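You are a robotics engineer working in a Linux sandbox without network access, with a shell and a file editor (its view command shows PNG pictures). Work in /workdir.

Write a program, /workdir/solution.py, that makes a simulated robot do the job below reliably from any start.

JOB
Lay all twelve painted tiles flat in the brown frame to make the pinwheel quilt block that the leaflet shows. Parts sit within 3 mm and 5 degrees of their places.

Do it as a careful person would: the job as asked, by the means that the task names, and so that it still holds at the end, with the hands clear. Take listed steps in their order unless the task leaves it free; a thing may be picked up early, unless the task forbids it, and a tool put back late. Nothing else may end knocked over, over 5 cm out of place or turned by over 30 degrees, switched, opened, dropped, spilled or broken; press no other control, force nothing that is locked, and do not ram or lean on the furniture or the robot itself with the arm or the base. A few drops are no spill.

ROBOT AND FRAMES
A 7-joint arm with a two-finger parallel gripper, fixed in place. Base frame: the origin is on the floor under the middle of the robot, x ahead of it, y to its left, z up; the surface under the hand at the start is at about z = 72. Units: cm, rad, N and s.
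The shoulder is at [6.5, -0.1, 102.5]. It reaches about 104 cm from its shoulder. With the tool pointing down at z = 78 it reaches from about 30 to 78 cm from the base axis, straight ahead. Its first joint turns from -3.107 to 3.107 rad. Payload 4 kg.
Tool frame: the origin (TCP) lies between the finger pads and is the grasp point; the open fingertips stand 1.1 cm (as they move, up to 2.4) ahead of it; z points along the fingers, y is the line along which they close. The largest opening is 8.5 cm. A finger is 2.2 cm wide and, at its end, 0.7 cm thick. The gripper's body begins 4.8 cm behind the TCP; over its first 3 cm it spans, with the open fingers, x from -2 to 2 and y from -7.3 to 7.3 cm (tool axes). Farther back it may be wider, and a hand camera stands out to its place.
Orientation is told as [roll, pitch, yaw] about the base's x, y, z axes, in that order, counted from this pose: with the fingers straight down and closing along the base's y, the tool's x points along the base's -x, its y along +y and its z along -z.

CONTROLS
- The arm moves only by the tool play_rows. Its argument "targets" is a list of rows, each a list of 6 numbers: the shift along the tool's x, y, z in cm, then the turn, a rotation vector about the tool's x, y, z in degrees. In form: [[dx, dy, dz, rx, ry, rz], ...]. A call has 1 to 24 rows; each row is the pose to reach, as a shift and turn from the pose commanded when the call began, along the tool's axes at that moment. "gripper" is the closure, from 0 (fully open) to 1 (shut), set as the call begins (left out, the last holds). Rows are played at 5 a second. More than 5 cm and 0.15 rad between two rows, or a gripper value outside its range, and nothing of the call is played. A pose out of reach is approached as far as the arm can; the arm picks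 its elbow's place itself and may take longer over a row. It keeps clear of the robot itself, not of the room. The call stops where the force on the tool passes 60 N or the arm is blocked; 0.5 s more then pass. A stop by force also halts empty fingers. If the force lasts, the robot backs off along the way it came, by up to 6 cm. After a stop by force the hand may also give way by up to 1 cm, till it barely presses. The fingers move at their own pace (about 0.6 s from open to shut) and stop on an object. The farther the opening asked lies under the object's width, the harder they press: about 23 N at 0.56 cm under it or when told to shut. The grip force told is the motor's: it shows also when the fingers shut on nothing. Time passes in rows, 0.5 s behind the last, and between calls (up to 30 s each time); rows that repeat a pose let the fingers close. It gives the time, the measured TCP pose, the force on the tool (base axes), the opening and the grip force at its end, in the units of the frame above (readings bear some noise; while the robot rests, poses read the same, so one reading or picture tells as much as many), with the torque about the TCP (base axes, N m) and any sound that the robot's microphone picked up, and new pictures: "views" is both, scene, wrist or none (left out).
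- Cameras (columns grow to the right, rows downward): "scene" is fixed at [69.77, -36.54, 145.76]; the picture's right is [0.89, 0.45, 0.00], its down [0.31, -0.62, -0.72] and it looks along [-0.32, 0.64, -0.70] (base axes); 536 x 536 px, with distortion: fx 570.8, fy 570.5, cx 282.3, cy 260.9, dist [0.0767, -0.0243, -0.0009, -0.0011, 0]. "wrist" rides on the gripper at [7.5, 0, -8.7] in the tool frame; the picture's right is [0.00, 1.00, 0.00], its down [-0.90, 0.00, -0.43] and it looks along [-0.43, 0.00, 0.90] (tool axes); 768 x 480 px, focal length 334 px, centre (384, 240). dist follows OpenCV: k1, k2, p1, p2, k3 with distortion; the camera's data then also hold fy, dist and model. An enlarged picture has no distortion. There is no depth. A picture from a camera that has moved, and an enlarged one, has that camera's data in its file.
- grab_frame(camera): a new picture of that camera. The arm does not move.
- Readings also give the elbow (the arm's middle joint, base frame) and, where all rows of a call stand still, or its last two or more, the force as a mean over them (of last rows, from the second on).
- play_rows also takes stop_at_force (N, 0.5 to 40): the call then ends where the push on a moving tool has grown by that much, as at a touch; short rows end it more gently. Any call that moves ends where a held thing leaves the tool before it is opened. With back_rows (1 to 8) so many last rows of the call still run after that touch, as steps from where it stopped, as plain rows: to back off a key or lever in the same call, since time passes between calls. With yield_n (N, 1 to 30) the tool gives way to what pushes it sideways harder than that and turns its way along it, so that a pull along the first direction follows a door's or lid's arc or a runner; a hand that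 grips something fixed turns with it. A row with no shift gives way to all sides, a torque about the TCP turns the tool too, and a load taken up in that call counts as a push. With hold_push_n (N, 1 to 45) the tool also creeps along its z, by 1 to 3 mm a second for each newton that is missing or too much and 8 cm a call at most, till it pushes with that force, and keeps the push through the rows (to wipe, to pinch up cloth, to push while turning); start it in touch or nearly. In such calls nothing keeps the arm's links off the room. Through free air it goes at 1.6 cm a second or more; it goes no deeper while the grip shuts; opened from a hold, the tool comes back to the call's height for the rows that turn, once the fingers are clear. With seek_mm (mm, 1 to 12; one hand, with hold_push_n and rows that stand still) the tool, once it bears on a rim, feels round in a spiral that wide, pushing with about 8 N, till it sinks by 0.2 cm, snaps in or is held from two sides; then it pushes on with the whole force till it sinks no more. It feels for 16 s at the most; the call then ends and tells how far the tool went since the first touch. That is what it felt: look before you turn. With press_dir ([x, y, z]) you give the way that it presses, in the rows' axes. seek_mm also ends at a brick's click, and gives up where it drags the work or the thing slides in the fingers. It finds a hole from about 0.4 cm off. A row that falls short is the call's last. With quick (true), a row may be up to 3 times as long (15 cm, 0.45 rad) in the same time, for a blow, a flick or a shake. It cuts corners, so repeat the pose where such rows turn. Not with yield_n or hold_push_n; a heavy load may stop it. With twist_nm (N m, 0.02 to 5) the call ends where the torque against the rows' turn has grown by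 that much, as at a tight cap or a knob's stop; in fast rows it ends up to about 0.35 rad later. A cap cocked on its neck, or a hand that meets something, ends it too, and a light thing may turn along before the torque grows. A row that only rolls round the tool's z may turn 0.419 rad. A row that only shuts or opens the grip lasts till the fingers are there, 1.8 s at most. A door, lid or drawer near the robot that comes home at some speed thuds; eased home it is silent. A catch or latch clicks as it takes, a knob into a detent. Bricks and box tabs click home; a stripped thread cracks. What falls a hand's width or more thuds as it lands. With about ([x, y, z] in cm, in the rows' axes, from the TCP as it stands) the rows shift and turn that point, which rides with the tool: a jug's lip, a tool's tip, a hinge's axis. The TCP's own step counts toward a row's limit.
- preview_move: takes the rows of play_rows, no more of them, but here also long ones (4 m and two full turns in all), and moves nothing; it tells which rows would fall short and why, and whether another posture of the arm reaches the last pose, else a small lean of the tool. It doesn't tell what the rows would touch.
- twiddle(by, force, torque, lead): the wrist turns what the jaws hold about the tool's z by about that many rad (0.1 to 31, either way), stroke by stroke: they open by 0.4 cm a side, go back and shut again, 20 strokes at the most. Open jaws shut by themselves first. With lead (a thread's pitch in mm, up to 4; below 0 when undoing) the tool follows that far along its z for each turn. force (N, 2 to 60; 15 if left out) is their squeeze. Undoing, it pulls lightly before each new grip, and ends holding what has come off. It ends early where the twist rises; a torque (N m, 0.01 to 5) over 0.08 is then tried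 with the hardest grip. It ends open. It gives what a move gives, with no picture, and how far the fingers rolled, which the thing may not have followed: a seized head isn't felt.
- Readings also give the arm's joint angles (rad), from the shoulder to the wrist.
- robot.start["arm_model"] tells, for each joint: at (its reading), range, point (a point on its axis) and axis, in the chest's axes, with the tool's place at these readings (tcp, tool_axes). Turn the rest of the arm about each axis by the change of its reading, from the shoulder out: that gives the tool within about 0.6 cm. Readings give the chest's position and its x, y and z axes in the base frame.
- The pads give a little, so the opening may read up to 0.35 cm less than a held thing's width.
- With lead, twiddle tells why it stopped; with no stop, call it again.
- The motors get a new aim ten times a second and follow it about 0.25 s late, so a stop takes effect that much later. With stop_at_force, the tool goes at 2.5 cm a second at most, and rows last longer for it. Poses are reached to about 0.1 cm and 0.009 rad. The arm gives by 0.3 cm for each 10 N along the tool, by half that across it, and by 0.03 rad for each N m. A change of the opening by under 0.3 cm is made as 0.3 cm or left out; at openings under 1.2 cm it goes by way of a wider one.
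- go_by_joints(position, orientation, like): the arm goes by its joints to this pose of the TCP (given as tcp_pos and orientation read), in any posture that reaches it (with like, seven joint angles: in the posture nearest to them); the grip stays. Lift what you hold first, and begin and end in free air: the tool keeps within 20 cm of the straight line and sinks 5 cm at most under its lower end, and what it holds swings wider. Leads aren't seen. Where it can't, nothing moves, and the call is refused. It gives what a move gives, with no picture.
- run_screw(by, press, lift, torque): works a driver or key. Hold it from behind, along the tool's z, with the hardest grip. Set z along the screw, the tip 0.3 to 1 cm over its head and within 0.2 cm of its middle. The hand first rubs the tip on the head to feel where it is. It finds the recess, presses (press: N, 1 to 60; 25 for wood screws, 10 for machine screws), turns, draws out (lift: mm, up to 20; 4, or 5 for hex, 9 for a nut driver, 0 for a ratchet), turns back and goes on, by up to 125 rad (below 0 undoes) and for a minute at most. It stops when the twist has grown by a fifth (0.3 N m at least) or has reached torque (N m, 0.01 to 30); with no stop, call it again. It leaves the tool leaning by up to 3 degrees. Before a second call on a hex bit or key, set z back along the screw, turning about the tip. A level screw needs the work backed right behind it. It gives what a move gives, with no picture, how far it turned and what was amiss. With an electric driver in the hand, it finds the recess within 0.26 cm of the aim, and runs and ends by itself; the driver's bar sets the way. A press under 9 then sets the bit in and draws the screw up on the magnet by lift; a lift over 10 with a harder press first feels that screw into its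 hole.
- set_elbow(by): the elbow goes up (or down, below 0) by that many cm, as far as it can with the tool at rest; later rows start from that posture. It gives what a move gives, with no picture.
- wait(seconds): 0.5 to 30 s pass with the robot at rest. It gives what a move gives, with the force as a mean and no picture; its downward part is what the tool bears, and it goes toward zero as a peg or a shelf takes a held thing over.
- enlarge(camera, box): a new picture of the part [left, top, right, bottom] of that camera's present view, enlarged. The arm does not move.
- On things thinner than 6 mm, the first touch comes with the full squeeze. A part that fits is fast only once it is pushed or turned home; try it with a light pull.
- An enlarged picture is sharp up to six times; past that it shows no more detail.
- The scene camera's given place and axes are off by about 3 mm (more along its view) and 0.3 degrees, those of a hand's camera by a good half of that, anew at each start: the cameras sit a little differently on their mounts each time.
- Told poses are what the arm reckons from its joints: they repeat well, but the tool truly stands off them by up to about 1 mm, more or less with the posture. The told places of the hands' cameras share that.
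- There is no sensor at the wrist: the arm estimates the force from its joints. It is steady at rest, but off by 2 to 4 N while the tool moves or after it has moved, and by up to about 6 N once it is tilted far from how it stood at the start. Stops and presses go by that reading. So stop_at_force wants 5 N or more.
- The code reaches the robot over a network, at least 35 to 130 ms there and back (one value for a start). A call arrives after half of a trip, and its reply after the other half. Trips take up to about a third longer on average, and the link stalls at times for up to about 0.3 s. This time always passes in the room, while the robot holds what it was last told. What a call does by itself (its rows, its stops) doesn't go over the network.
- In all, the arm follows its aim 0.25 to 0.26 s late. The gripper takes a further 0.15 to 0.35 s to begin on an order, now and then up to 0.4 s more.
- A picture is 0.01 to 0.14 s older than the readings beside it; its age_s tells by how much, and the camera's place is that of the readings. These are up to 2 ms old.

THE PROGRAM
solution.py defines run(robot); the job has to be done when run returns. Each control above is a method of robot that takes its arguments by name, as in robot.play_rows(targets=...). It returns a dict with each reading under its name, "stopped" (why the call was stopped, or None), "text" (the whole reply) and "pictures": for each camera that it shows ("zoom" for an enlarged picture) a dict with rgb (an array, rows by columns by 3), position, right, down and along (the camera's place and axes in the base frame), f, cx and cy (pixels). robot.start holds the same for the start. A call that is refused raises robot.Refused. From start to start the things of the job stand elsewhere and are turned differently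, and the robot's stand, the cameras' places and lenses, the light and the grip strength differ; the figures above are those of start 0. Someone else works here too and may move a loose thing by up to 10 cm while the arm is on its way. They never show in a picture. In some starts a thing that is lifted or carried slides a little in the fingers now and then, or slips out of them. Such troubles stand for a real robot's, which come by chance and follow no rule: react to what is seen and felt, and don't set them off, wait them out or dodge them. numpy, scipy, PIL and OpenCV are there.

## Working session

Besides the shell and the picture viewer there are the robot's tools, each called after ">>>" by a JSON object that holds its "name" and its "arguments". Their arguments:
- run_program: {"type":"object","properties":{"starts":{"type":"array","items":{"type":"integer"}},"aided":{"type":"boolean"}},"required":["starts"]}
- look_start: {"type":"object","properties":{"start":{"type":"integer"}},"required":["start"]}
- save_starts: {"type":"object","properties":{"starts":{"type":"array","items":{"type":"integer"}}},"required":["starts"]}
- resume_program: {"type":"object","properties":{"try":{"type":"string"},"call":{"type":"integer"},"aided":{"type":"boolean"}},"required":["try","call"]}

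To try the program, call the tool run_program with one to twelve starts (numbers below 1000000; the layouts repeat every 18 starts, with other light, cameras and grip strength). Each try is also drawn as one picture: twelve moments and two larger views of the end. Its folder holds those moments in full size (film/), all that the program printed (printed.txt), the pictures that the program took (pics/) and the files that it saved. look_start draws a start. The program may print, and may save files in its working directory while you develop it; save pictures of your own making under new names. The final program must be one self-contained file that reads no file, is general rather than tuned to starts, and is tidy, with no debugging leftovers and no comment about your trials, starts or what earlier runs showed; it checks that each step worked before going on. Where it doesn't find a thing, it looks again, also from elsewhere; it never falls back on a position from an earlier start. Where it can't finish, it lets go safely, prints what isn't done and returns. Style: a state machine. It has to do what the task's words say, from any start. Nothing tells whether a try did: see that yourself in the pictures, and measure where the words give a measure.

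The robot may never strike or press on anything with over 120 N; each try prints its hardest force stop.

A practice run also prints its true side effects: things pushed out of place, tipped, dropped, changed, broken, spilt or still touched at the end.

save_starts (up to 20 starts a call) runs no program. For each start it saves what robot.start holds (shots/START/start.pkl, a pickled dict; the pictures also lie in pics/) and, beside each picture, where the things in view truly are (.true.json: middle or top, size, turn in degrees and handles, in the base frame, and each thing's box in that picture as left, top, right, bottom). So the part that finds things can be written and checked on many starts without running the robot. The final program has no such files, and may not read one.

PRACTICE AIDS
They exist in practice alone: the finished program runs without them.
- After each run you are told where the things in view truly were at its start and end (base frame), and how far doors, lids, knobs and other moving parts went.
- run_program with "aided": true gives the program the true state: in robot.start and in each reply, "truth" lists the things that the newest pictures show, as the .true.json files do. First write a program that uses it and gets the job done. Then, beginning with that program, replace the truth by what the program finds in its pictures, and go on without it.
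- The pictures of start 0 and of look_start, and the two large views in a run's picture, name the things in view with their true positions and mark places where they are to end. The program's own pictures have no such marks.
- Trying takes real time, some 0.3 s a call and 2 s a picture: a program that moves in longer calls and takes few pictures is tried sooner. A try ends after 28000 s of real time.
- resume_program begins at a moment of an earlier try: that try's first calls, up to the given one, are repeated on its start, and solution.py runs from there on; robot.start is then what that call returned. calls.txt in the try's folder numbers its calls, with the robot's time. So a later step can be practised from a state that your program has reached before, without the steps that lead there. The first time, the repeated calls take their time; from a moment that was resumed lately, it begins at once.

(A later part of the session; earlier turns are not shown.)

```bash
cd /workdir && cat src/b_vision.py
```

```text
# ---------------------------------------------------------------- seeing

USUAL_GREY = np.log(np.array([96.0, 103.0, 109.0]) / 255)
GAMMA = 2.2
EDGE_INSET = 0.024  # Edges are rounded, so they show this far inside the outline.

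# How far a fit may shift a body along its x, y, z and turn it about them, and its search widths.
BLOCK_SPREAD = (0.3, 0.3, 0.08, 0.002, 0.002, 0.02)
FLAT_SPREAD = (0.3, 0.3, 0.01, 0.002, 0.002, 0.05)
HELD_SPREAD = (0.5, 0.1, 0.3, 0.01, 0.15, 0.015)
RESTING_SPREAD = (1.0, 1.0, 0.05, 0.005, 0.005, 0.3)
LOOSE_SPREAD = (1.0, 1.0, 0.6, 0.2, 0.2, 0.3)
SLANTS = np.array([(0.22, 0, 0), (-0.22, 0, 0), (0, 0.2, 0), (0, -0.2, 0), (0.6, 0, 0), (-0.6, 0, 0)])
FINE_REACHES = (0.3, 0.15, 0.1, 0.06, 0.05)


def colour_share(colour, shades):
    """How surely log colours, taken relative to the board's grey, are of the named paint."""
    light = shades[..., 1]
    red, blue = shades[..., 0] - light, shades[..., 2] - light
    warmth = red - blue / 2
    if colour == "blue":
        return ramp(blue - red, 0.25, 0.45) * ramp(light, -1.6, -1.3)
    if colour == "red":
        return ramp(red + blue, 0.3, 0.5)
    if colour == "yellow":
        return ramp(-blue - 1.5 * red, 0.15, 0.35) * ramp(light, -0.5, -0.2)
    if colour == "cream":
        return ramp(warmth, 0.29, 0.22) * ramp(warmth, 0.02, 0.07) * ramp(light, 0.2, 0.45)
    if colour == "brown":
        return ramp(warmth, 0.12, 0.24) * ramp(light, 0.4, 0.22) * ramp(red + blue, 0.5, 0.3)
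    if colour == "paper":
        return ramp(warmth, 0.26, 0.17) * ramp(warmth, 0.07, 0.13) * ramp(light, 0.0, 0.2)
    if colour == "wood":
        return ramp(warmth, 0.15, 0.25) * ramp(light, 0.1, 0.3)
    return ramp(np.hypot(red, blue), 0.15, 0.08) * ramp(light, -0.9, -0.6) * ramp(light, 0.55, 0.4)


def sample(image, uv):
    flat = np.asarray(uv, np.float32).reshape(-1, uv.shape[-2], 2)
    values = cv2.remap(image, flat, None, cv2.INTER_LINEAR)
    return values.reshape(uv.shape[:-1] + image.shape[2:])


class View:
    """A picture with its camera. mount is the true camera's pose in the told camera's axes."""

    def __init__(self, picture, grey=USUAL_GREY, mount=Pose()):
        rgb = np.ascontiguousarray(picture["rgb"])
        self.f = float(picture["f"])
        self.centre = np.array([picture["cx"], picture["cy"]]) - 0.5
        if picture.get("dist") is not None:
            ideal = np.array([[self.f, 0, self.centre[0]], [0, self.f, self.centre[1]], [0, 0, 1]])
            real = ideal.copy()
            real[1, 1] = picture.get("fy", self.f)
            rgb = cv2.undistort(rgb, real, np.asarray(picture["dist"], float), None, ideal)
        axes = np.column_stack([picture["right"], picture["down"], picture["along"]])
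        self.told = Pose(picture["position"], Rotation.from_matrix(axes).as_matrix())
        self.camera = self.told @ mount
        self.light = cv2.GaussianBlur(((rgb.astype(np.float32) + 4) / 255) ** GAMMA, (0, 0), 0.7)
        self.grey = grey
        self.clear = np.zeros(rgb.shape[:2], np.float32)
        self.clear[2:-2, 2:-2] = 1

    def project(self, points):
        local = self.camera.inverse()(points)
        return self.centre + self.f * local[..., :2] / np.maximum(local[..., 2:], 0.5)

    def blank_hand(self, tool, opening):
        for block in hand_blocks(opening):
            hull = cv2.convexHull(np.round(self.project(tool(block))).astype(np.int32))
            cv2.fillConvexPoly(self.clear, hull, 0)

    def shade_of(self, light):
        return np.log(np.maximum(light, 1e-4)) / GAMMA - self.grey

    def shades(self, uv):
        """Log colours relative to the grey at these pixels, and whether the pixels are in plain sight."""
        return self.shade_of(sample(self.light, uv)), sample(self.clear, uv) > 0.99

    def paint(self, colour, points):
        """The colour's share at each of the points, and which of them are in plain sight."""
        shades, seen = self.shades(self.project(points))
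        return colour_share(colour, shades) * seen, seen

    def learn_grey(self, points):
        """Take the board's grey from these points, most of which lie on it."""
        shades, seen = self.shades(self.project(points))
        red, blue = shades[:, 0] - shades[:, 1], shades[:, 2] - shades[:, 1]
        greyish = seen & (np.abs(red) < 0.16) & (np.abs(blue) < 0.16) & (np.abs(shades[:, 1]) < 0.7)
        greyish &= red - blue < 0.17
        if greyish.sum() >= 40:
            self.grey = self.grey + np.median(shades[greyish], axis=0)


class Plan:
    """A view redrawn as seen from straight above, over a level rectangle around a pose."""

    def __init__(self, view, pose, half_length, half_width, cell):
        xs, ys = np.arange(-half_length, half_length, cell), np.arange(-half_width, half_width, cell)
        self.pose, self.cell = pose, cell
        self.points = pose(np.stack([*np.meshgrid(xs, ys), np.zeros((len(ys), len(xs)))], -1))
        self.shades, self.seen = view.shades(view.project(self.points))

    def share(self, colour):
        return (colour_share(colour, self.shades) * self.seen).astype(np.float32)

    def stencil(self, points, radius):
        """The convex hull of points, given as offsets in base axes, drawn around a kernel's middle."""
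        kernel = np.zeros((2 * radius + 1,) * 2, np.uint8)
        cells = (np.asarray(points) @ self.pose.R)[:, :2] / self.cell + radius
        cv2.fillConvexPoly(kernel, cv2.convexHull(np.round(cells * 16).astype(np.int32)), 1, shift=4)
        return kernel.astype(np.float32)


def mean_under(kernel, share, seen, least_seen):
    """The mean share under a kernel at every place; it fades where too little is in sight."""
    total = cv2.filter2D(share, -1, kernel, borderType=cv2.BORDER_CONSTANT)
    area = cv2.filter2D(seen, -1, kernel, borderType=cv2.BORDER_CONSTANT)
    return total / np.maximum(area, least_seen * kernel.sum())


def spot_frame(view, rim_z):
    """The best match for a brown square with no grey inside and grey around: (score, pose)."""
    plan = Plan(view, Pose((30, 0, rim_z)), 62, 90, 0.4)
    seen = plan.seen.astype(np.float32)
    brown, grey = plan.share("brown"), plan.share("grey")
    filling = np.max([plan.share(colour) for colour in ("wood", *OUTLINES)], axis=0)
    best = (0.0, None)
    for yaw in np.radians(np.arange(0, 90, 3)):
        hole, rim, gap, surround = [
            plan.stencil(spun(yaw)(np.c_[rectangle(side, side), np.zeros(4)]), 46)
            for side in (FRAME_INNER - 0.3, FRAME_OUTER - 0.4, FRAME_OUTER + 1, FRAME_OUTER + 5)]
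        score = (mean_under(rim - hole, brown, seen, 0.8) * mean_under(hole, filling, seen, 0.8)
                 * np.minimum(mean_under(surround - gap, grey, seen, 0.7), 0.7) / 0.7)
        at = np.unravel_index(score.argmax(), score.shape)
        if score[at] > best[0]:
            best = (float(score[at]), Pose.level(plan.points[at], yaw))
    return best


def spot_leaflet(views, frame_pose):
    """The leaflet behind the frame that best has paper inside its lower rim and none outside."""
    def lower_rim(inset):
        sides = grid(np.array([-1, 1]) * (LEAFLET_WIDTH / 2 - inset), np.arange(1, 14.0), [0])
        return np.vstack([grid(np.arange(-20, 20.1, 1.5), [inset], [0]), sides]) - [0, LEAFLET_HEIGHT / 2, 0]

    def contrast(leaflets):
        rims = np.array([leaflet.pose(np.vstack([lower_rim(0.5), lower_rim(-0.7)])) for leaflet in leaflets])
        total = 0
        for view in views:
            (inside, outside), seen = (np.split(values, 2, axis=1) for values in view.paint("paper", rims))
            total = total + ((inside - outside) * seen[0] * seen[1]).sum(1)
        return total

    best = np.array([0.0, 17.0, 0.0])
    for stride, counts in ((np.array([1.0, 0.7, 0.035]), (12, 7, 6)), (np.array([0.3, 0.2, 0.01]), (4, 4, 4))):
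        places = best + grid(*(range(-count, count + 1) for count in counts)) * stride
        leaflets = [leaflet_on(frame_pose @ Pose.level((x, y, -FRAME_HEIGHT - BOARD_THICK), yaw))
                    for x, y, yaw in places]
        scores = contrast(leaflets)
        best = places[scores.argmax()]
    return leaflets[scores.argmax()]


@lru_cache(maxsize=None)
def stances(colour, standing):
    """A tile in all the ways it can lie, or stand on a side, on a floor one thickness under the origin."""
    sides = outward_normals(OUTLINES[colour])[::2 if colour == "blue" else 1]
    tips = [np.cross((*side, 0), -UP) * np.pi / 2 for side in sides] if standing else [np.zeros(3)]
    yaws = np.radians(np.arange(0, 180, 3) if colour == "blue" else np.arange(0, 360, 6))
    tiles = [Tile(colour, spun(yaw) @ Pose(R=turn(tip))) for tip, yaw in product(tips, yaws)]
    return [Tile(colour, tile.pose.moved(-UP * (THICK + tile.corners()[:, 2].min()))) for tile in tiles]


def spot_tiles(view, plan, colour, standing, known):
    """Tiles of a colour that match the plan, apart from the known things: a list of (score, tile)."""
    share, open_to_view = plan.share(colour), plan.seen.copy()
    for thing in known:
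        patch = share > 0
        open_to_view[patch] &= ~thing.hides(view.camera.p, plan.points[patch], 0.15)
    share *= open_to_view
    solid = cv2.morphologyEx((share > 0.5).astype(np.uint8), cv2.MORPH_OPEN, np.ones((3, 3), np.uint8))
    radius, rim = int(10 / plan.cell) if colour == "blue" else int(7.5 / plan.cell), round(0.7 / plan.cell)
    _, labels, boxes, _ = cv2.connectedComponentsWithStats(solid)
    found = []
    for label, (left, top, width, height, area) in enumerate(boxes[1:], 1):
        if not 5 < area * plan.cell ** 2 < (70 if standing else 260):
            continue
        window = np.s_[max(top - 3 * rim, 0):top + height + 3 * rim, max(left - 3 * rim, 0):left + width + 3 * rim]
        part = share[window] * np.isin(labels[window], (0, label))
        seen, points = open_to_view[window].astype(np.float32), plan.points[window]
        ray = plan.points[top + height // 2, left + width // 2] - view.camera.p
        stencils = []
        for tile in stances(colour, standing):
            if tile.pose.R[:, 2] @ ray < 0:
                shadow = tile.corners() - ray * tile.corners()[:, 2:] / (ray[2] + tile.corners()[:, 2:])
                body = plan.stencil(shadow, radius)
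                around = cv2.dilate(body, np.ones((2 * rim + 1,) * 2, np.uint8)) - body
                bright = plan.stencil(tile.top(), radius) if colour == "cream" and not standing else body
                stencils.append((tile.pose, bright, around))
        while part.sum() * plan.cell ** 2 > 5:
            scores = np.array([mean_under(body, part, seen, 0.65) - mean_under(around, part, seen, 0.5)
                               for _, body, around in stencils])
            index, *at = np.unravel_index(scores.argmax(), scores.shape)
            if scores.max() < 0.5:
                break
            tile = Tile(colour, stencils[index][0].moved(points[tuple(at)]))
            found.append((float(scores.max()), tile))
            part *= ~tile.hides(view.camera.p, points.reshape(-1, 3), 0.3).reshape(part.shape)
    return found


def resting(tile, eye, solids):
    """The pose in which a level tile, slid along the line of sight, comes to rest on the solids."""
    slopes, ray = grid(*[np.sinh(np.linspace(-2.5, 2.5, 41)) / 10] * 2), tile.middle() - eye
    for _ in range(2):
        points = tile.sole()
        drops = (room_over(solids, points) + slopes @ (points - tile.middle())[:, :2].T).min(1)
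        tile = Tile(tile.colour, tile.pose.moved(-ray * drops.max() / ray[2]))
    along_x, along_y = np.arctan(slopes[drops.argmax()])
    return tile.turned((along_y, -along_x, 0))


def edge_samples(view, body, others, spacing):
    """Points on the body's visible edges, with the edges' directions and which are top edges."""
    points, directions, on_top, wall_widths = [], [], [], []
    eye = body.pose.inverse()(view.camera.p)
    for a, b, wall in body.rims():
        length = norm(b - a)
        count = max(3, int(length / spacing))
        along = np.r_[b - a, 0] / length
        top = np.r_[a, 0] + np.cross(UP, along) * EDGE_INSET + np.linspace(0.35, length - 0.35, count)[:, None] * along
        facing = bool((eye[:2] - a) @ [along[1], -along[0]] > 0)
        upper = [(0.0, 1)] if eye[2] > 1.0 else [(0.0, -1)] * facing
        for drop, sense in upper + [(wall, 1)] * facing:
            points.append(top - UP * drop)
            directions.append(np.tile(along * sense, (count, 1)))
            on_top.append(np.full(count, drop == 0 and sense > 0))
            wall_widths.append(np.full(count, wall * facing))
    points, directions = body.pose(np.vstack(points)), np.vstack(directions) @ body.pose.R.T
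    on_top, wall_widths = np.concatenate(on_top), np.concatenate(wall_widths)
    keep = np.ones(len(points), bool)
    for other in others:
        if other is not body and norm(other.pose.p - body.pose.p) < 24:
            for part in other.parts():
                raised = part.pose.p[2] > points[:, 2] + 0.3
                keep &= ~part.hides(view.camera.p, points + UP * 0.2 * ~raised[:, None], 0.12)
    return points[keep], directions[keep], on_top[keep], wall_widths[keep]


def measure_edges(view, body, others, reach):
    """Find the body's edges in the view within about reach of where they should be.

    Returns the edge points, for each the vector whose product with a shift of the point is its
    shift across the edge, the shift that the picture asks for, and a weight from 0 to 1.
    """
    scale = view.f / max(norm(body.pose.p - view.camera.p), 5.0)
    points, directions, on_top, walls = edge_samples(view, body, others, max(0.45, 7 / scale))
    if not len(points):
        return points, points, np.zeros(0), np.zeros(0)
    uv = view.project(points)
    tangent = view.project(points + directions * 0.01) - uv
    tangent /= np.linalg.norm(tangent, axis=1)[:, None] + 1e-12
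    normal = np.c_[-tangent[:, 1], tangent[:, 0]]
    wall_px = np.abs(((view.project(points - body.pose.R[:, 2] * walls[:, None]) - uv) * normal).sum(1))
    spread = max(reach * scale, 1.2)
    offsets = np.arange(-np.ceil(2 * spread + 4), np.ceil(2 * spread + 4) + 0.1, 0.5)
    grid = (uv[:, None, None] + offsets[None, :, None, None] * normal[:, None, None]
            + np.arange(-3, 4, 1.5)[None, None, :, None] * tangent[:, None, None])
    grid = grid.reshape(len(uv), -1, 2)
    seen = (sample(view.clear, grid) > 0.99).reshape(len(uv), len(offsets), -1).all(2)
    profile = sample(view.light, grid).reshape(len(uv), len(offsets), -1, 3).mean(2)
    shades = view.shade_of(profile)
    paint = colour_share(body.colour, shades)

    def shifted(values, steps):
        return values[:, np.clip(np.arange(len(offsets)) + steps, 0, len(offsets) - 1)]

    slope = np.linalg.norm(shifted(profile, 1) - shifted(profile, -1), axis=2)
    contrast = np.linalg.norm(shifted(shades, 3) - shifted(shades, -3), axis=2)
    peak = (slope >= shifted(slope, 1)) & (slope > shifted(slope, -1)) & shifted(seen, 3) & shifted(seen, -4)
    inside, outside = shifted(paint, -4), shifted(paint, 4)
    inner_end = shifted(shades, -8) + shifted(shades, -6) - 2 * shifted(shades, -4)
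    plain = np.exp(-(np.linalg.norm(inner_end, axis=2) / 0.45) ** 2)
    strength = contrast ** 2 / (contrast ** 2 + 0.1 ** 2)
    both_painted = (on_top & (wall_px > 3))[:, None] & (body.colour in ("blue", "red", "yellow"))
    suits = np.where(both_painted, 0.3 + 0.7 * outside, 1 - 0.5 * outside) * (0.25 + 0.75 * inside)
    if body.colour == "cream":
        bare = colour_share("grey", shades)
        suits = np.where(on_top[:, None], suits, 0.7 - 0.5 * shifted(bare, -4))
        suits *= 1 - 0.7 * shifted(bare, 4) * (on_top & (wall_px > 4))[:, None]
    score = peak * strength * suits * np.where(on_top[:, None], 0.3 + 0.7 * plain, 1.0)
    score *= np.exp(-0.5 * (offsets / spread) ** 2)
    rows, best = np.arange(len(uv)), np.clip(score.argmax(1), 1, len(offsets) - 2)
    before, at, after = (slope[rows, best + k] for k in (-1, 0, 1))
    fine = np.clip(0.5 * (before - after) / np.minimum(before - 2 * at + after, -1e-6), -0.5, 0.5)
    miss = offsets[best] + 0.5 * fine
    weight = np.minimum(score[rows, best] * 2, 1.0)
    usable = seen[:, len(offsets) // 2 - 4] & seen[:, len(offsets) // 2 + 3] & (on_top | (wall_px > 3))
    local = view.camera.inverse()(points)
    across = np.c_[normal, -(normal * local[:, :2]).sum(1) / local[:, 2]] @ view.camera.R.T
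    across *= (view.f / local[:, 2] / scale)[:, None]
    return points[usable], across[usable], miss[usable] / scale, weight[usable]


def solve_step(jacobian, miss, weight, reach, prior_offset, prior_spread):
    """One robust least-squares step, held to a prior that lies prior_offset away."""
    noise, stiffness = max(reach / 2, 0.03), 1 / np.asarray(prior_spread) ** 2
    step = np.zeros(jacobian.shape[1])
    for width in (2.0, 1.0, 0.7):
        rest = (miss - jacobian @ step) / (noise * width)
        rows = jacobian.T * (weight / (1 + rest ** 2) / (2 * noise) ** 2)
        step = np.linalg.solve(rows @ jacobian + np.diag(stiffness), rows @ miss + stiffness * prior_offset)
    return step


def fit(bodies, views, others, spread, reaches):
    """Move the bodies as one until their edges match the views.

    spread tells how far they may shift along, and turn about, the first body's axes.
    Returns the share of their visible edges that match, and the number of points that do.
    """
    lead, first = bodies[0], bodies[0].pose
    axes = np.kron(np.eye(2), first.R if first.tilt < 0.7 else np.eye(3))
    for reach in reaches:
        found = [measure_edges(view, body, others, reach) for view in views for body in bodies]
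        points, across, miss, weight = map(np.concatenate, zip(*found))
        if len(points) < 6:
            return 0.0, 0
        jacobian = np.c_[across, np.cross(points - lead.pose.p, across)] @ axes
        step = solve_step(jacobian, miss, weight, reach, lead.pose.step_to(first) @ axes, spread)
        change = Pose(lead.pose.p).moved(*(axes @ step).reshape(2, 3)) @ Pose(-lead.pose.p)
        for body in bodies:
            body.pose = change @ body.pose
    matching = (weight > 0.3) & (np.abs(miss - jacobian @ step) < max(reach, 0.06))
    return float(matching.mean()), int(matching.sum())


def fit_from(tile, starts, views, others, spread, good=0.9, supports=()):
    """Fit a tile from one starting pose after another, until it matches well. Returns the best share.

    With supports, a pose counts less the farther it is from touching one of them.
    """
    best = (-1.0, tile.pose)
    for start in starts:
        tile.pose = start
        share, count = fit([tile], views, others, spread, (0.45, 0.3, 0.2, 0.12, 0.08, 0.05))
        share *= min(count / 10, 1.0)
        if supports:
            sole = tile.sole()
            share -= 0.4 * ramp(min(abs(solid.room_under(sole, 0.1).min()) for solid in supports), 0.3, 1.3)
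        if share > best[0] + 0.03:
            best = (share, tile.pose)
        if share >= good:
            break
    tile.pose = best[1]
    return best[0]


def locate_frame(view, rim_z, height_spread):
    """The frame's pose, up to quarter turns, wherever it shows in the view; else None."""
    score, guess = spot_frame(view, rim_z)
    frame = Frame(guess)
    if score > 0.35 and fit([frame], [view], [], (1, 1, height_spread, 0.002, 0.002, 0.1), (0.6, 0.4, 0.2, 0.1))[0] > 0.45:
        return frame.pose
    return None


def calibrate(frame, views):
    """Fit the hand camera's mount and the frame's place together. Returns (mount, matching share).

    Each view may be off a little by itself too, as the arm's joints are.
    """
    count, first = len(views), frame.pose
    spread = [0.3] * 3 + [0.006] * 3 + [3, 3, 0.01, 0.001, 0.001, 0.3] + ([0.03] * 3 + [0.0005] * 3) * count
    values = np.zeros(len(spread))
    for reach in (0.4, 0.3, 0.2, 0.1, 0.06, 0.05, 0.05):
        jacobians, misses, weights = [], [], []
        for index, view in enumerate(views):
            points, across, miss, weight = measure_edges(view, frame, [], reach)
            by_camera = -np.c_[across @ view.told.R, np.cross(points - view.camera.p, across) @ view.told.R]
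            by_frame = np.c_[across, np.cross(points - frame.pose.p, across)]
            jacobians.append(np.c_[by_camera, by_frame, np.kron(np.eye(count)[index], by_camera)])
            misses.append(miss)
            weights.append(weight)
        miss, weight = np.concatenate(misses), np.concatenate(weights)
        values += solve_step(np.vstack(jacobians), miss, weight, reach, -values, spread)
        frame.pose = first.moved(values[6:9], values[9:12])
        for view, own in zip(views, values[12:].reshape(count, 6) + values[:6]):
            view.camera = view.told @ Pose(own[:3], turn(own[3:]))
    return Pose(values[:3], turn(values[3:6])), float(((weight > 0.3) & (np.abs(miss) < 0.1)).mean())
```

```bash
cd /workdir && cat src/c_arm.py src/d_table.py
```

```text
# ---------------------------------------------------------------- the arm

WIDE_OPEN = 8.5
WRIST_REACH = (25.6, 72.4)
SWING_LIMIT = 2.65
TOUCH_FORCE = 6


class Stopped(Exception):
    """A move through free air was refused or did not arrive."""


class Arm:
    """The arm and its gripper. Rows count from the commanded pose, which aim keeps track of."""

    def __init__(self, robot):
        self.robot = robot
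        model = robot.start["arm_model"]
        joints = np.array(model["point"])
        self.shoulder = np.r_[joints[0, :2], joints[1, 2]] + robot.start["chest position"]
        self.wrist = -UP * norm(joints[5] - model["tcp"])
        self.read(robot.start)
        self.aim = self.pose

    def read(self, reply):
        axes = Rotation.from_euler("xyz", reply["orientation"]).as_matrix() @ turn(UP * np.pi) @ DOWN
        self.pose = Pose(reply["tcp_pos"], axes)
        self.opening, self.squeeze = reply["gripper_width"], reply["finger_force"]

    def call(self, control, **arguments):
        try:
            reply = control(**arguments)
        except self.robot.Refused as refusal:
            raise Stopped from refusal
        self.read(reply)
        return reply

    def azimuth(self, point):
        return float(np.arctan2(point[1] - self.shoulder[1], point[0] - self.shoulder[0]))

    def swing(self, tool):
        """The last joint's angle, about: zero with the camera on the side away from the robot."""
        return wrap(facing_of(tool) - self.azimuth(tool.p))

    def strain(self, tool):
        """Zero for an easy pose, one at the limit of the arm's reach or of its last joint."""
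        reach = norm(tool(self.wrist) - self.shoulder)
        return max(0.0, 1 - (reach - WRIST_REACH[0]) / 3, 1 - (WRIST_REACH[1] - reach) / 3,
                   1 - (SWING_LIMIT - abs(self.swing(tool))) / 0.6)

    def way(self, start, goal, stride):
        """Poses along the straight line, turning the way that keeps the last joint in its range."""
        spin = self.swing(goal) - self.swing(start) + wrap(self.azimuth(goal.p) - self.azimuth(start.p))
        leans = [turn_vector(end.R @ hand_down(end.p, facing_of(end)).R.T) for end in (start, goal)]
        count = int(max(norm(goal.p - start.p) / stride, (abs(spin) + norm(leans[1] - leans[0])) / 0.14)) + 1
        return [hand_down(start.p, facing_of(start) + spin * share).moved(
            (goal.p - start.p) * share, leans[0] + (leans[1] - leans[0]) * share)
            for share in np.arange(1, count + 1) / count]

    def play(self, poses, **options):
        """Go through the poses. Returns whether the last one was reached."""
        for first in range(0, len(poses), 24):
            batch = poses[first:first + 24]
            steps = [self.aim.inverse() @ pose for pose in batch]
            rows = [[*step.p.tolist(), *np.degrees(turn_vector(step.R)).tolist()] for step in steps]
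            reply = self.call(self.robot.play_rows, targets=rows, **options)
            error = batch[-1].step_to(self.pose)
            if reply["stopped"] or norm(error[:3]) > 1.0 or norm(error[3:]) > 0.06:
                self.aim = self.pose
                return False
            self.aim = batch[-1].moved(error[:3] / 4, error[3:] / 4)
        return True

    def move(self, *goals, stride=4.0, opening=None):
        """Go through free air by way of the goals, and come to rest."""
        poses = [self.aim]
        for goal in goals:
            poses += self.way(poses[-1], goal, stride)
        options = {} if opening is None else {"gripper": self.closure(opening)}
        if not self.play(poses[1:] + poses[-1:], **options):
            raise Stopped

    def creep(self, *goals, stride=0.2, force=TOUCH_FORCE):
        """Go slowly by way of the goals. Returns False if a touch ended the move."""
        poses = [self.aim]
        for goal in goals:
            poses += self.way(poses[-1], goal, stride)
        return self.play(poses[1:], stop_at_force=force)

    def unfold(self, goal):
        """Go to a pose high over the table, in the posture with the elbow up."""
        angles = Rotation.from_matrix(goal.R @ DOWN @ turn(UP * np.pi)).as_euler("xyz")
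        posture = [self.azimuth(goal.p), 0.35, 0.0, 1.55, 0.0, 1.25, self.swing(goal)]
        self.call(self.robot.go_by_joints, position=goal.p.tolist(), orientation=angles.tolist(), like=posture)
        self.aim = self.pose

    @staticmethod
    def closure(opening):
        return float(np.clip(1 - opening / WIDE_OPEN, 0, 1))

    def grip(self, opening):
        self.play([self.aim], gripper=self.closure(opening))

    @property
    def loaded(self):
        return self.opening > 0.8 and self.squeeze > 5

    def picture(self, camera="wrist", box=None):
        if box:
            return self.robot.enlarge(camera=camera, box=box)["pictures"]["zoom"]
        return self.robot.grab_frame(camera=camera)["pictures"][camera]


# ---------------------------------------------------------------- the table as last seen

class Table:
    """The frame, the board, the leaflet, the loose tiles, and the tiles laid, by their slot's number."""

    def __init__(self, frame_pose):
        self.frame, self.rim_z = Frame(frame_pose), frame_pose.p[2]
        outline = rectangle(BOARD_LENGTH, BOARD_WIDTH)
        self.board = Prism("grey", outline, BOARD_THICK, frame_pose.moved(-UP * FRAME_HEIGHT))
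        self.leaflet = None
        self.loose, self.laid, self.felt_flat = [], {}, set()

    @property
    def seat_z(self):
        """The height of the top of a tile that lies flat in the frame."""
        return self.frame.pose.p[2] - RIM_HEIGHT + THICK

    def aim(self, number):
        return self.frame.pose @ DESIGN[number].aim

    def place(self, number):
        return self.frame.pose @ DESIGN[number].place

    def block(self):
        return [self.frame, *self.laid.values()]

    def things(self):
        return self.block() + self.loose

    def solids(self, near, but=None):
        """The convex parts that fingers or a tile could meet around a point."""
        top = Prism("wood", rectangle(400, 400), 5.0, self.board.pose.moved(-UP * BOARD_THICK))
        close = [thing for thing in self.things() if thing is not but and thing.distance(near)[0] < 14]
        return [top, self.board] + [part for thing in close for part in thing.parts()]

    def highest(self):
        return max(self.seat_z, *(thing.corners()[:, 2].max() for thing in self.things()))

    def bare_board(self):
        points = self.board.pose(grid(np.arange(-41, 42.0), np.arange(-12, 13.0), [0]))
        return points[self.frame.distance(points) > 1.5]

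    def beyond_board(self, points):
        """How far the points reach out over the board's edge; negative if they are all over the board."""
        return self.board.heights_over_faces(points)[:, :-2].max()

    def strays(self):
        """The loose tiles that lie in or on the frame, the uppermost first."""
        tiles = [tile for tile in self.loose if gap_between(tile.footprint(), self.frame.footprint()) < -0.3]
        return sorted(tiles, key=lambda tile: -tile.pose.p[2])

    def nearest(self, colour, point, within):
        tiles = [tile for tile in self.loose if tile.colour == colour and norm(tile.pose.p - point) < within]
        return min(tiles, key=lambda tile: norm(tile.pose.p - point), default=None)

    def twins(self, tile):
        """The loose tiles of a tile's colour that take up the same place."""
        return [old for old in self.loose if old.colour == tile.colour
                and np.median(old.distance(np.linspace(tile.corners(), tile.middle(), 4).reshape(-1, 3))) < 0.9]

    def is_raised(self, tile):
        return tile.top()[:, 2].max() > self.seat_z + 0.3

    def misplacement(self, number):
        """How far a laid tile is from its place, as a share of what is allowed."""
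        tile = self.laid[number]
        off = self.place(number).inverse() @ tile.pose
        line = grid([0], (-tile.width / 2, 0), [0])
        shift = np.linalg.norm((off(line) - line)[:, :2], axis=1).max()
        return np.inf if self.is_raised(tile) else max(shift / SHIFT_ALLOWED, abs(off.yaw) / TURN_ALLOWED)

    def put_frame(self, pose):
        """Give the frame a new pose; the tiles in it go along."""
        step = self.frame.pose.step_to(pose)
        change = Pose(pose.p, turn(step[3:])) @ Pose(-self.frame.pose.p)
        for body in self.block():
            body.pose = change @ body.pose

    def refit_block(self, view, held=()):
        """Fit the frame and the tiles in it as one. Returns whether they match the view."""
        self.put_frame(self.frame.pose.flat_at(self.rim_z))
        return fit(self.block(), [view], self.things() + list(held), BLOCK_SPREAD, FINE_REACHES)[0] > 0.55

    def refit(self, tile, views, held=()):
        """Fit a loose tile as it would rest on what is under it; else at any slant, which counts for less."""
        last, others, twins = tile.pose, self.block() + list(held), self.twins(tile)
        under = [solid for solid in self.solids(last.p, tile) if solid not in twins]
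        level = Tile(tile.colour, last if tile.stands else tile.turned(np.cross(last.R[:, 2], UP)))
        fixed = [solid for solid in under if solid not in self.loose]
        rests = [resting(level, views[-1].camera.p, solids) for solids in (fixed, under)]
        share = fit_from(tile, rests[:1 + (rests[1].p[2] > rests[0].p[2])], views, others, RESTING_SPREAD)
        if share < 0.9:
            free = Tile(tile.colour, rests[0])
            starts = [tile.pose, last] + [free.turned(last.R @ slant).moved(UP * norm(slant)) for slant in SLANTS]
            free_share = fit_from(free, starts, views, others, LOOSE_SPREAD, supports=under) - 0.1
            if free_share > share:
                tile.pose, share = free.pose, free_share
        return share

    def refit_laid(self, views):
        """Fit each laid tile by itself, and strike off those that no longer show at their slots."""
        for number, tile in list(self.laid.items()):
            others, last = [thing for thing in self.things() if thing is not tile], tile.pose
            share = fit_from(tile, [last.flat_at(self.seat_z), self.aim(number)], views, others, FLAT_SPREAD, 0.8)
            if share < (0.6 if tile in self.felt_flat else 0.8):
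                lifted = Tile(tile.colour, last.flat_at(self.seat_z + 0.6))
                starts = [last, lifted.pose] + [lifted.turned(last.R @ slant) for slant in SLANTS[:4]]
                lifted_share = fit_from(lifted, starts, views, others, LOOSE_SPREAD)
                if lifted_share > share + 0.12 and self.is_raised(lifted):
                    tile.pose, share = lifted.pose, lifted_share
            if share < 0.45 or self.is_gone(views[-1], tile):
                del self.laid[number]

    def adopt(self, number):
        """Count a stray as laid if it has sunk into the frame close to this slot. Returns whether one has."""
        for tile in self.strays():
            sunk = not tile.stands and tile.corners()[:, 2].min() < self.seat_z - THICK + 0.6
            for pose in tile.ways(tile.pose):
                off = self.place(number).inverse() @ pose
                if sunk and tile.colour == DESIGN[number].colour and norm(off.p[:2]) < 1.5 and abs(off.yaw) < 0.35:
                    self.loose.remove(tile)
                    tile.pose, self.laid[number] = pose, tile
                    return True
        return False

    def is_gone(self, view, tile, held=()):
        """Whether the tile's place is in sight and does not show its colour."""
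        points = tile.face_points()
        share, seen = view.paint(tile.colour, points)
        for other in [*self.loose, *held]:
            if other is not tile:
                seen &= ~other.hides(view.camera.p, points + UP * 0.3)
        return seen.mean() > 0.4 and share[seen].mean() < 0.4

    def take_stock(self, view, centre, radius, held=()):
        """Bring the loose tiles around a point up to date with a view."""
        self.loose = [tile for tile in self.loose
                      if norm(tile.pose.p - centre) > radius or not self.is_gone(view, tile, held)]
        plan = Plan(view, Pose((*centre[:2], self.board.pose.p[2] + THICK)), radius + 7, radius + 7, 0.25)
        shares = {}
        for standing, colour in product((False, True), OUTLINES):
            known = [tile for tile, share in shares.items() if share > 0.9] + [self.leaflet, *held]
            known += [tile for tile in self.laid.values() if tile.colour == colour]
            for score, tile in spot_tiles(view, plan, colour, standing, known):
                if norm((tile.pose.p - centre)[:2]) > radius:
                    continue
                share = shares[tile] = self.refit(tile, [view], held)
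                around = tile.corners()[:, None] + grid((-0.7, 0.7), (-0.7, 0.7), [0])
                twins, whole = self.twins(tile), view.paint(colour, around)[1].all()
                if score + share < 1.25 or tile.stands and (share < 0.8 or not whole):
                    continue
                if all(whole and share > shares.get(twin, 0.75) + 0.05 for twin in twins):
                    self.loose = [old for old in self.loose if old not in twins] + [tile]

    def roomiest(self, number, rails=False):
        """The pose nearest a slot's aim that leaves ample room to the tiles around it, or the most room.

        With rails, the room to the frame's rim counts, and the tiles may be brushed.
        """
        aim, outline = self.aim(number), OUTLINES[DESIGN[number].colour]
        around = [(tile, 0.2 * rails) for tile in self.laid.values()]
        around += [(rail, 0.0) for rail in self.frame.rails() if rails]
        around = [(aim.inverse()(body.top())[:, :2], give) for body, give in around]
        around = [(other, give) for other, give in around if gap_between(outline, other) < 1.0]
        best = np.zeros(3)
        for stride in (0.1, 0.03, 0.01):
            steps = best + grid(range(-4, 5), range(-4, 5), range(-2, 3)) * [stride, stride, stride / 6]
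            across = np.c_[-outline[:, 1], outline[:, 0]]
            outlines = outline + steps[:, None, :2] + steps[:, None, 2:] * across
            room = np.full(len(steps), 0.3)
            for other, give in around:
                room = np.minimum(room, gap_between(outlines, other) + give)
            best = steps[(room - 0.1 * np.linalg.norm(steps * [1, 1, 8], axis=1)).argmax()]
        return aim @ Pose.level((*best[:2], 0), best[2])
```

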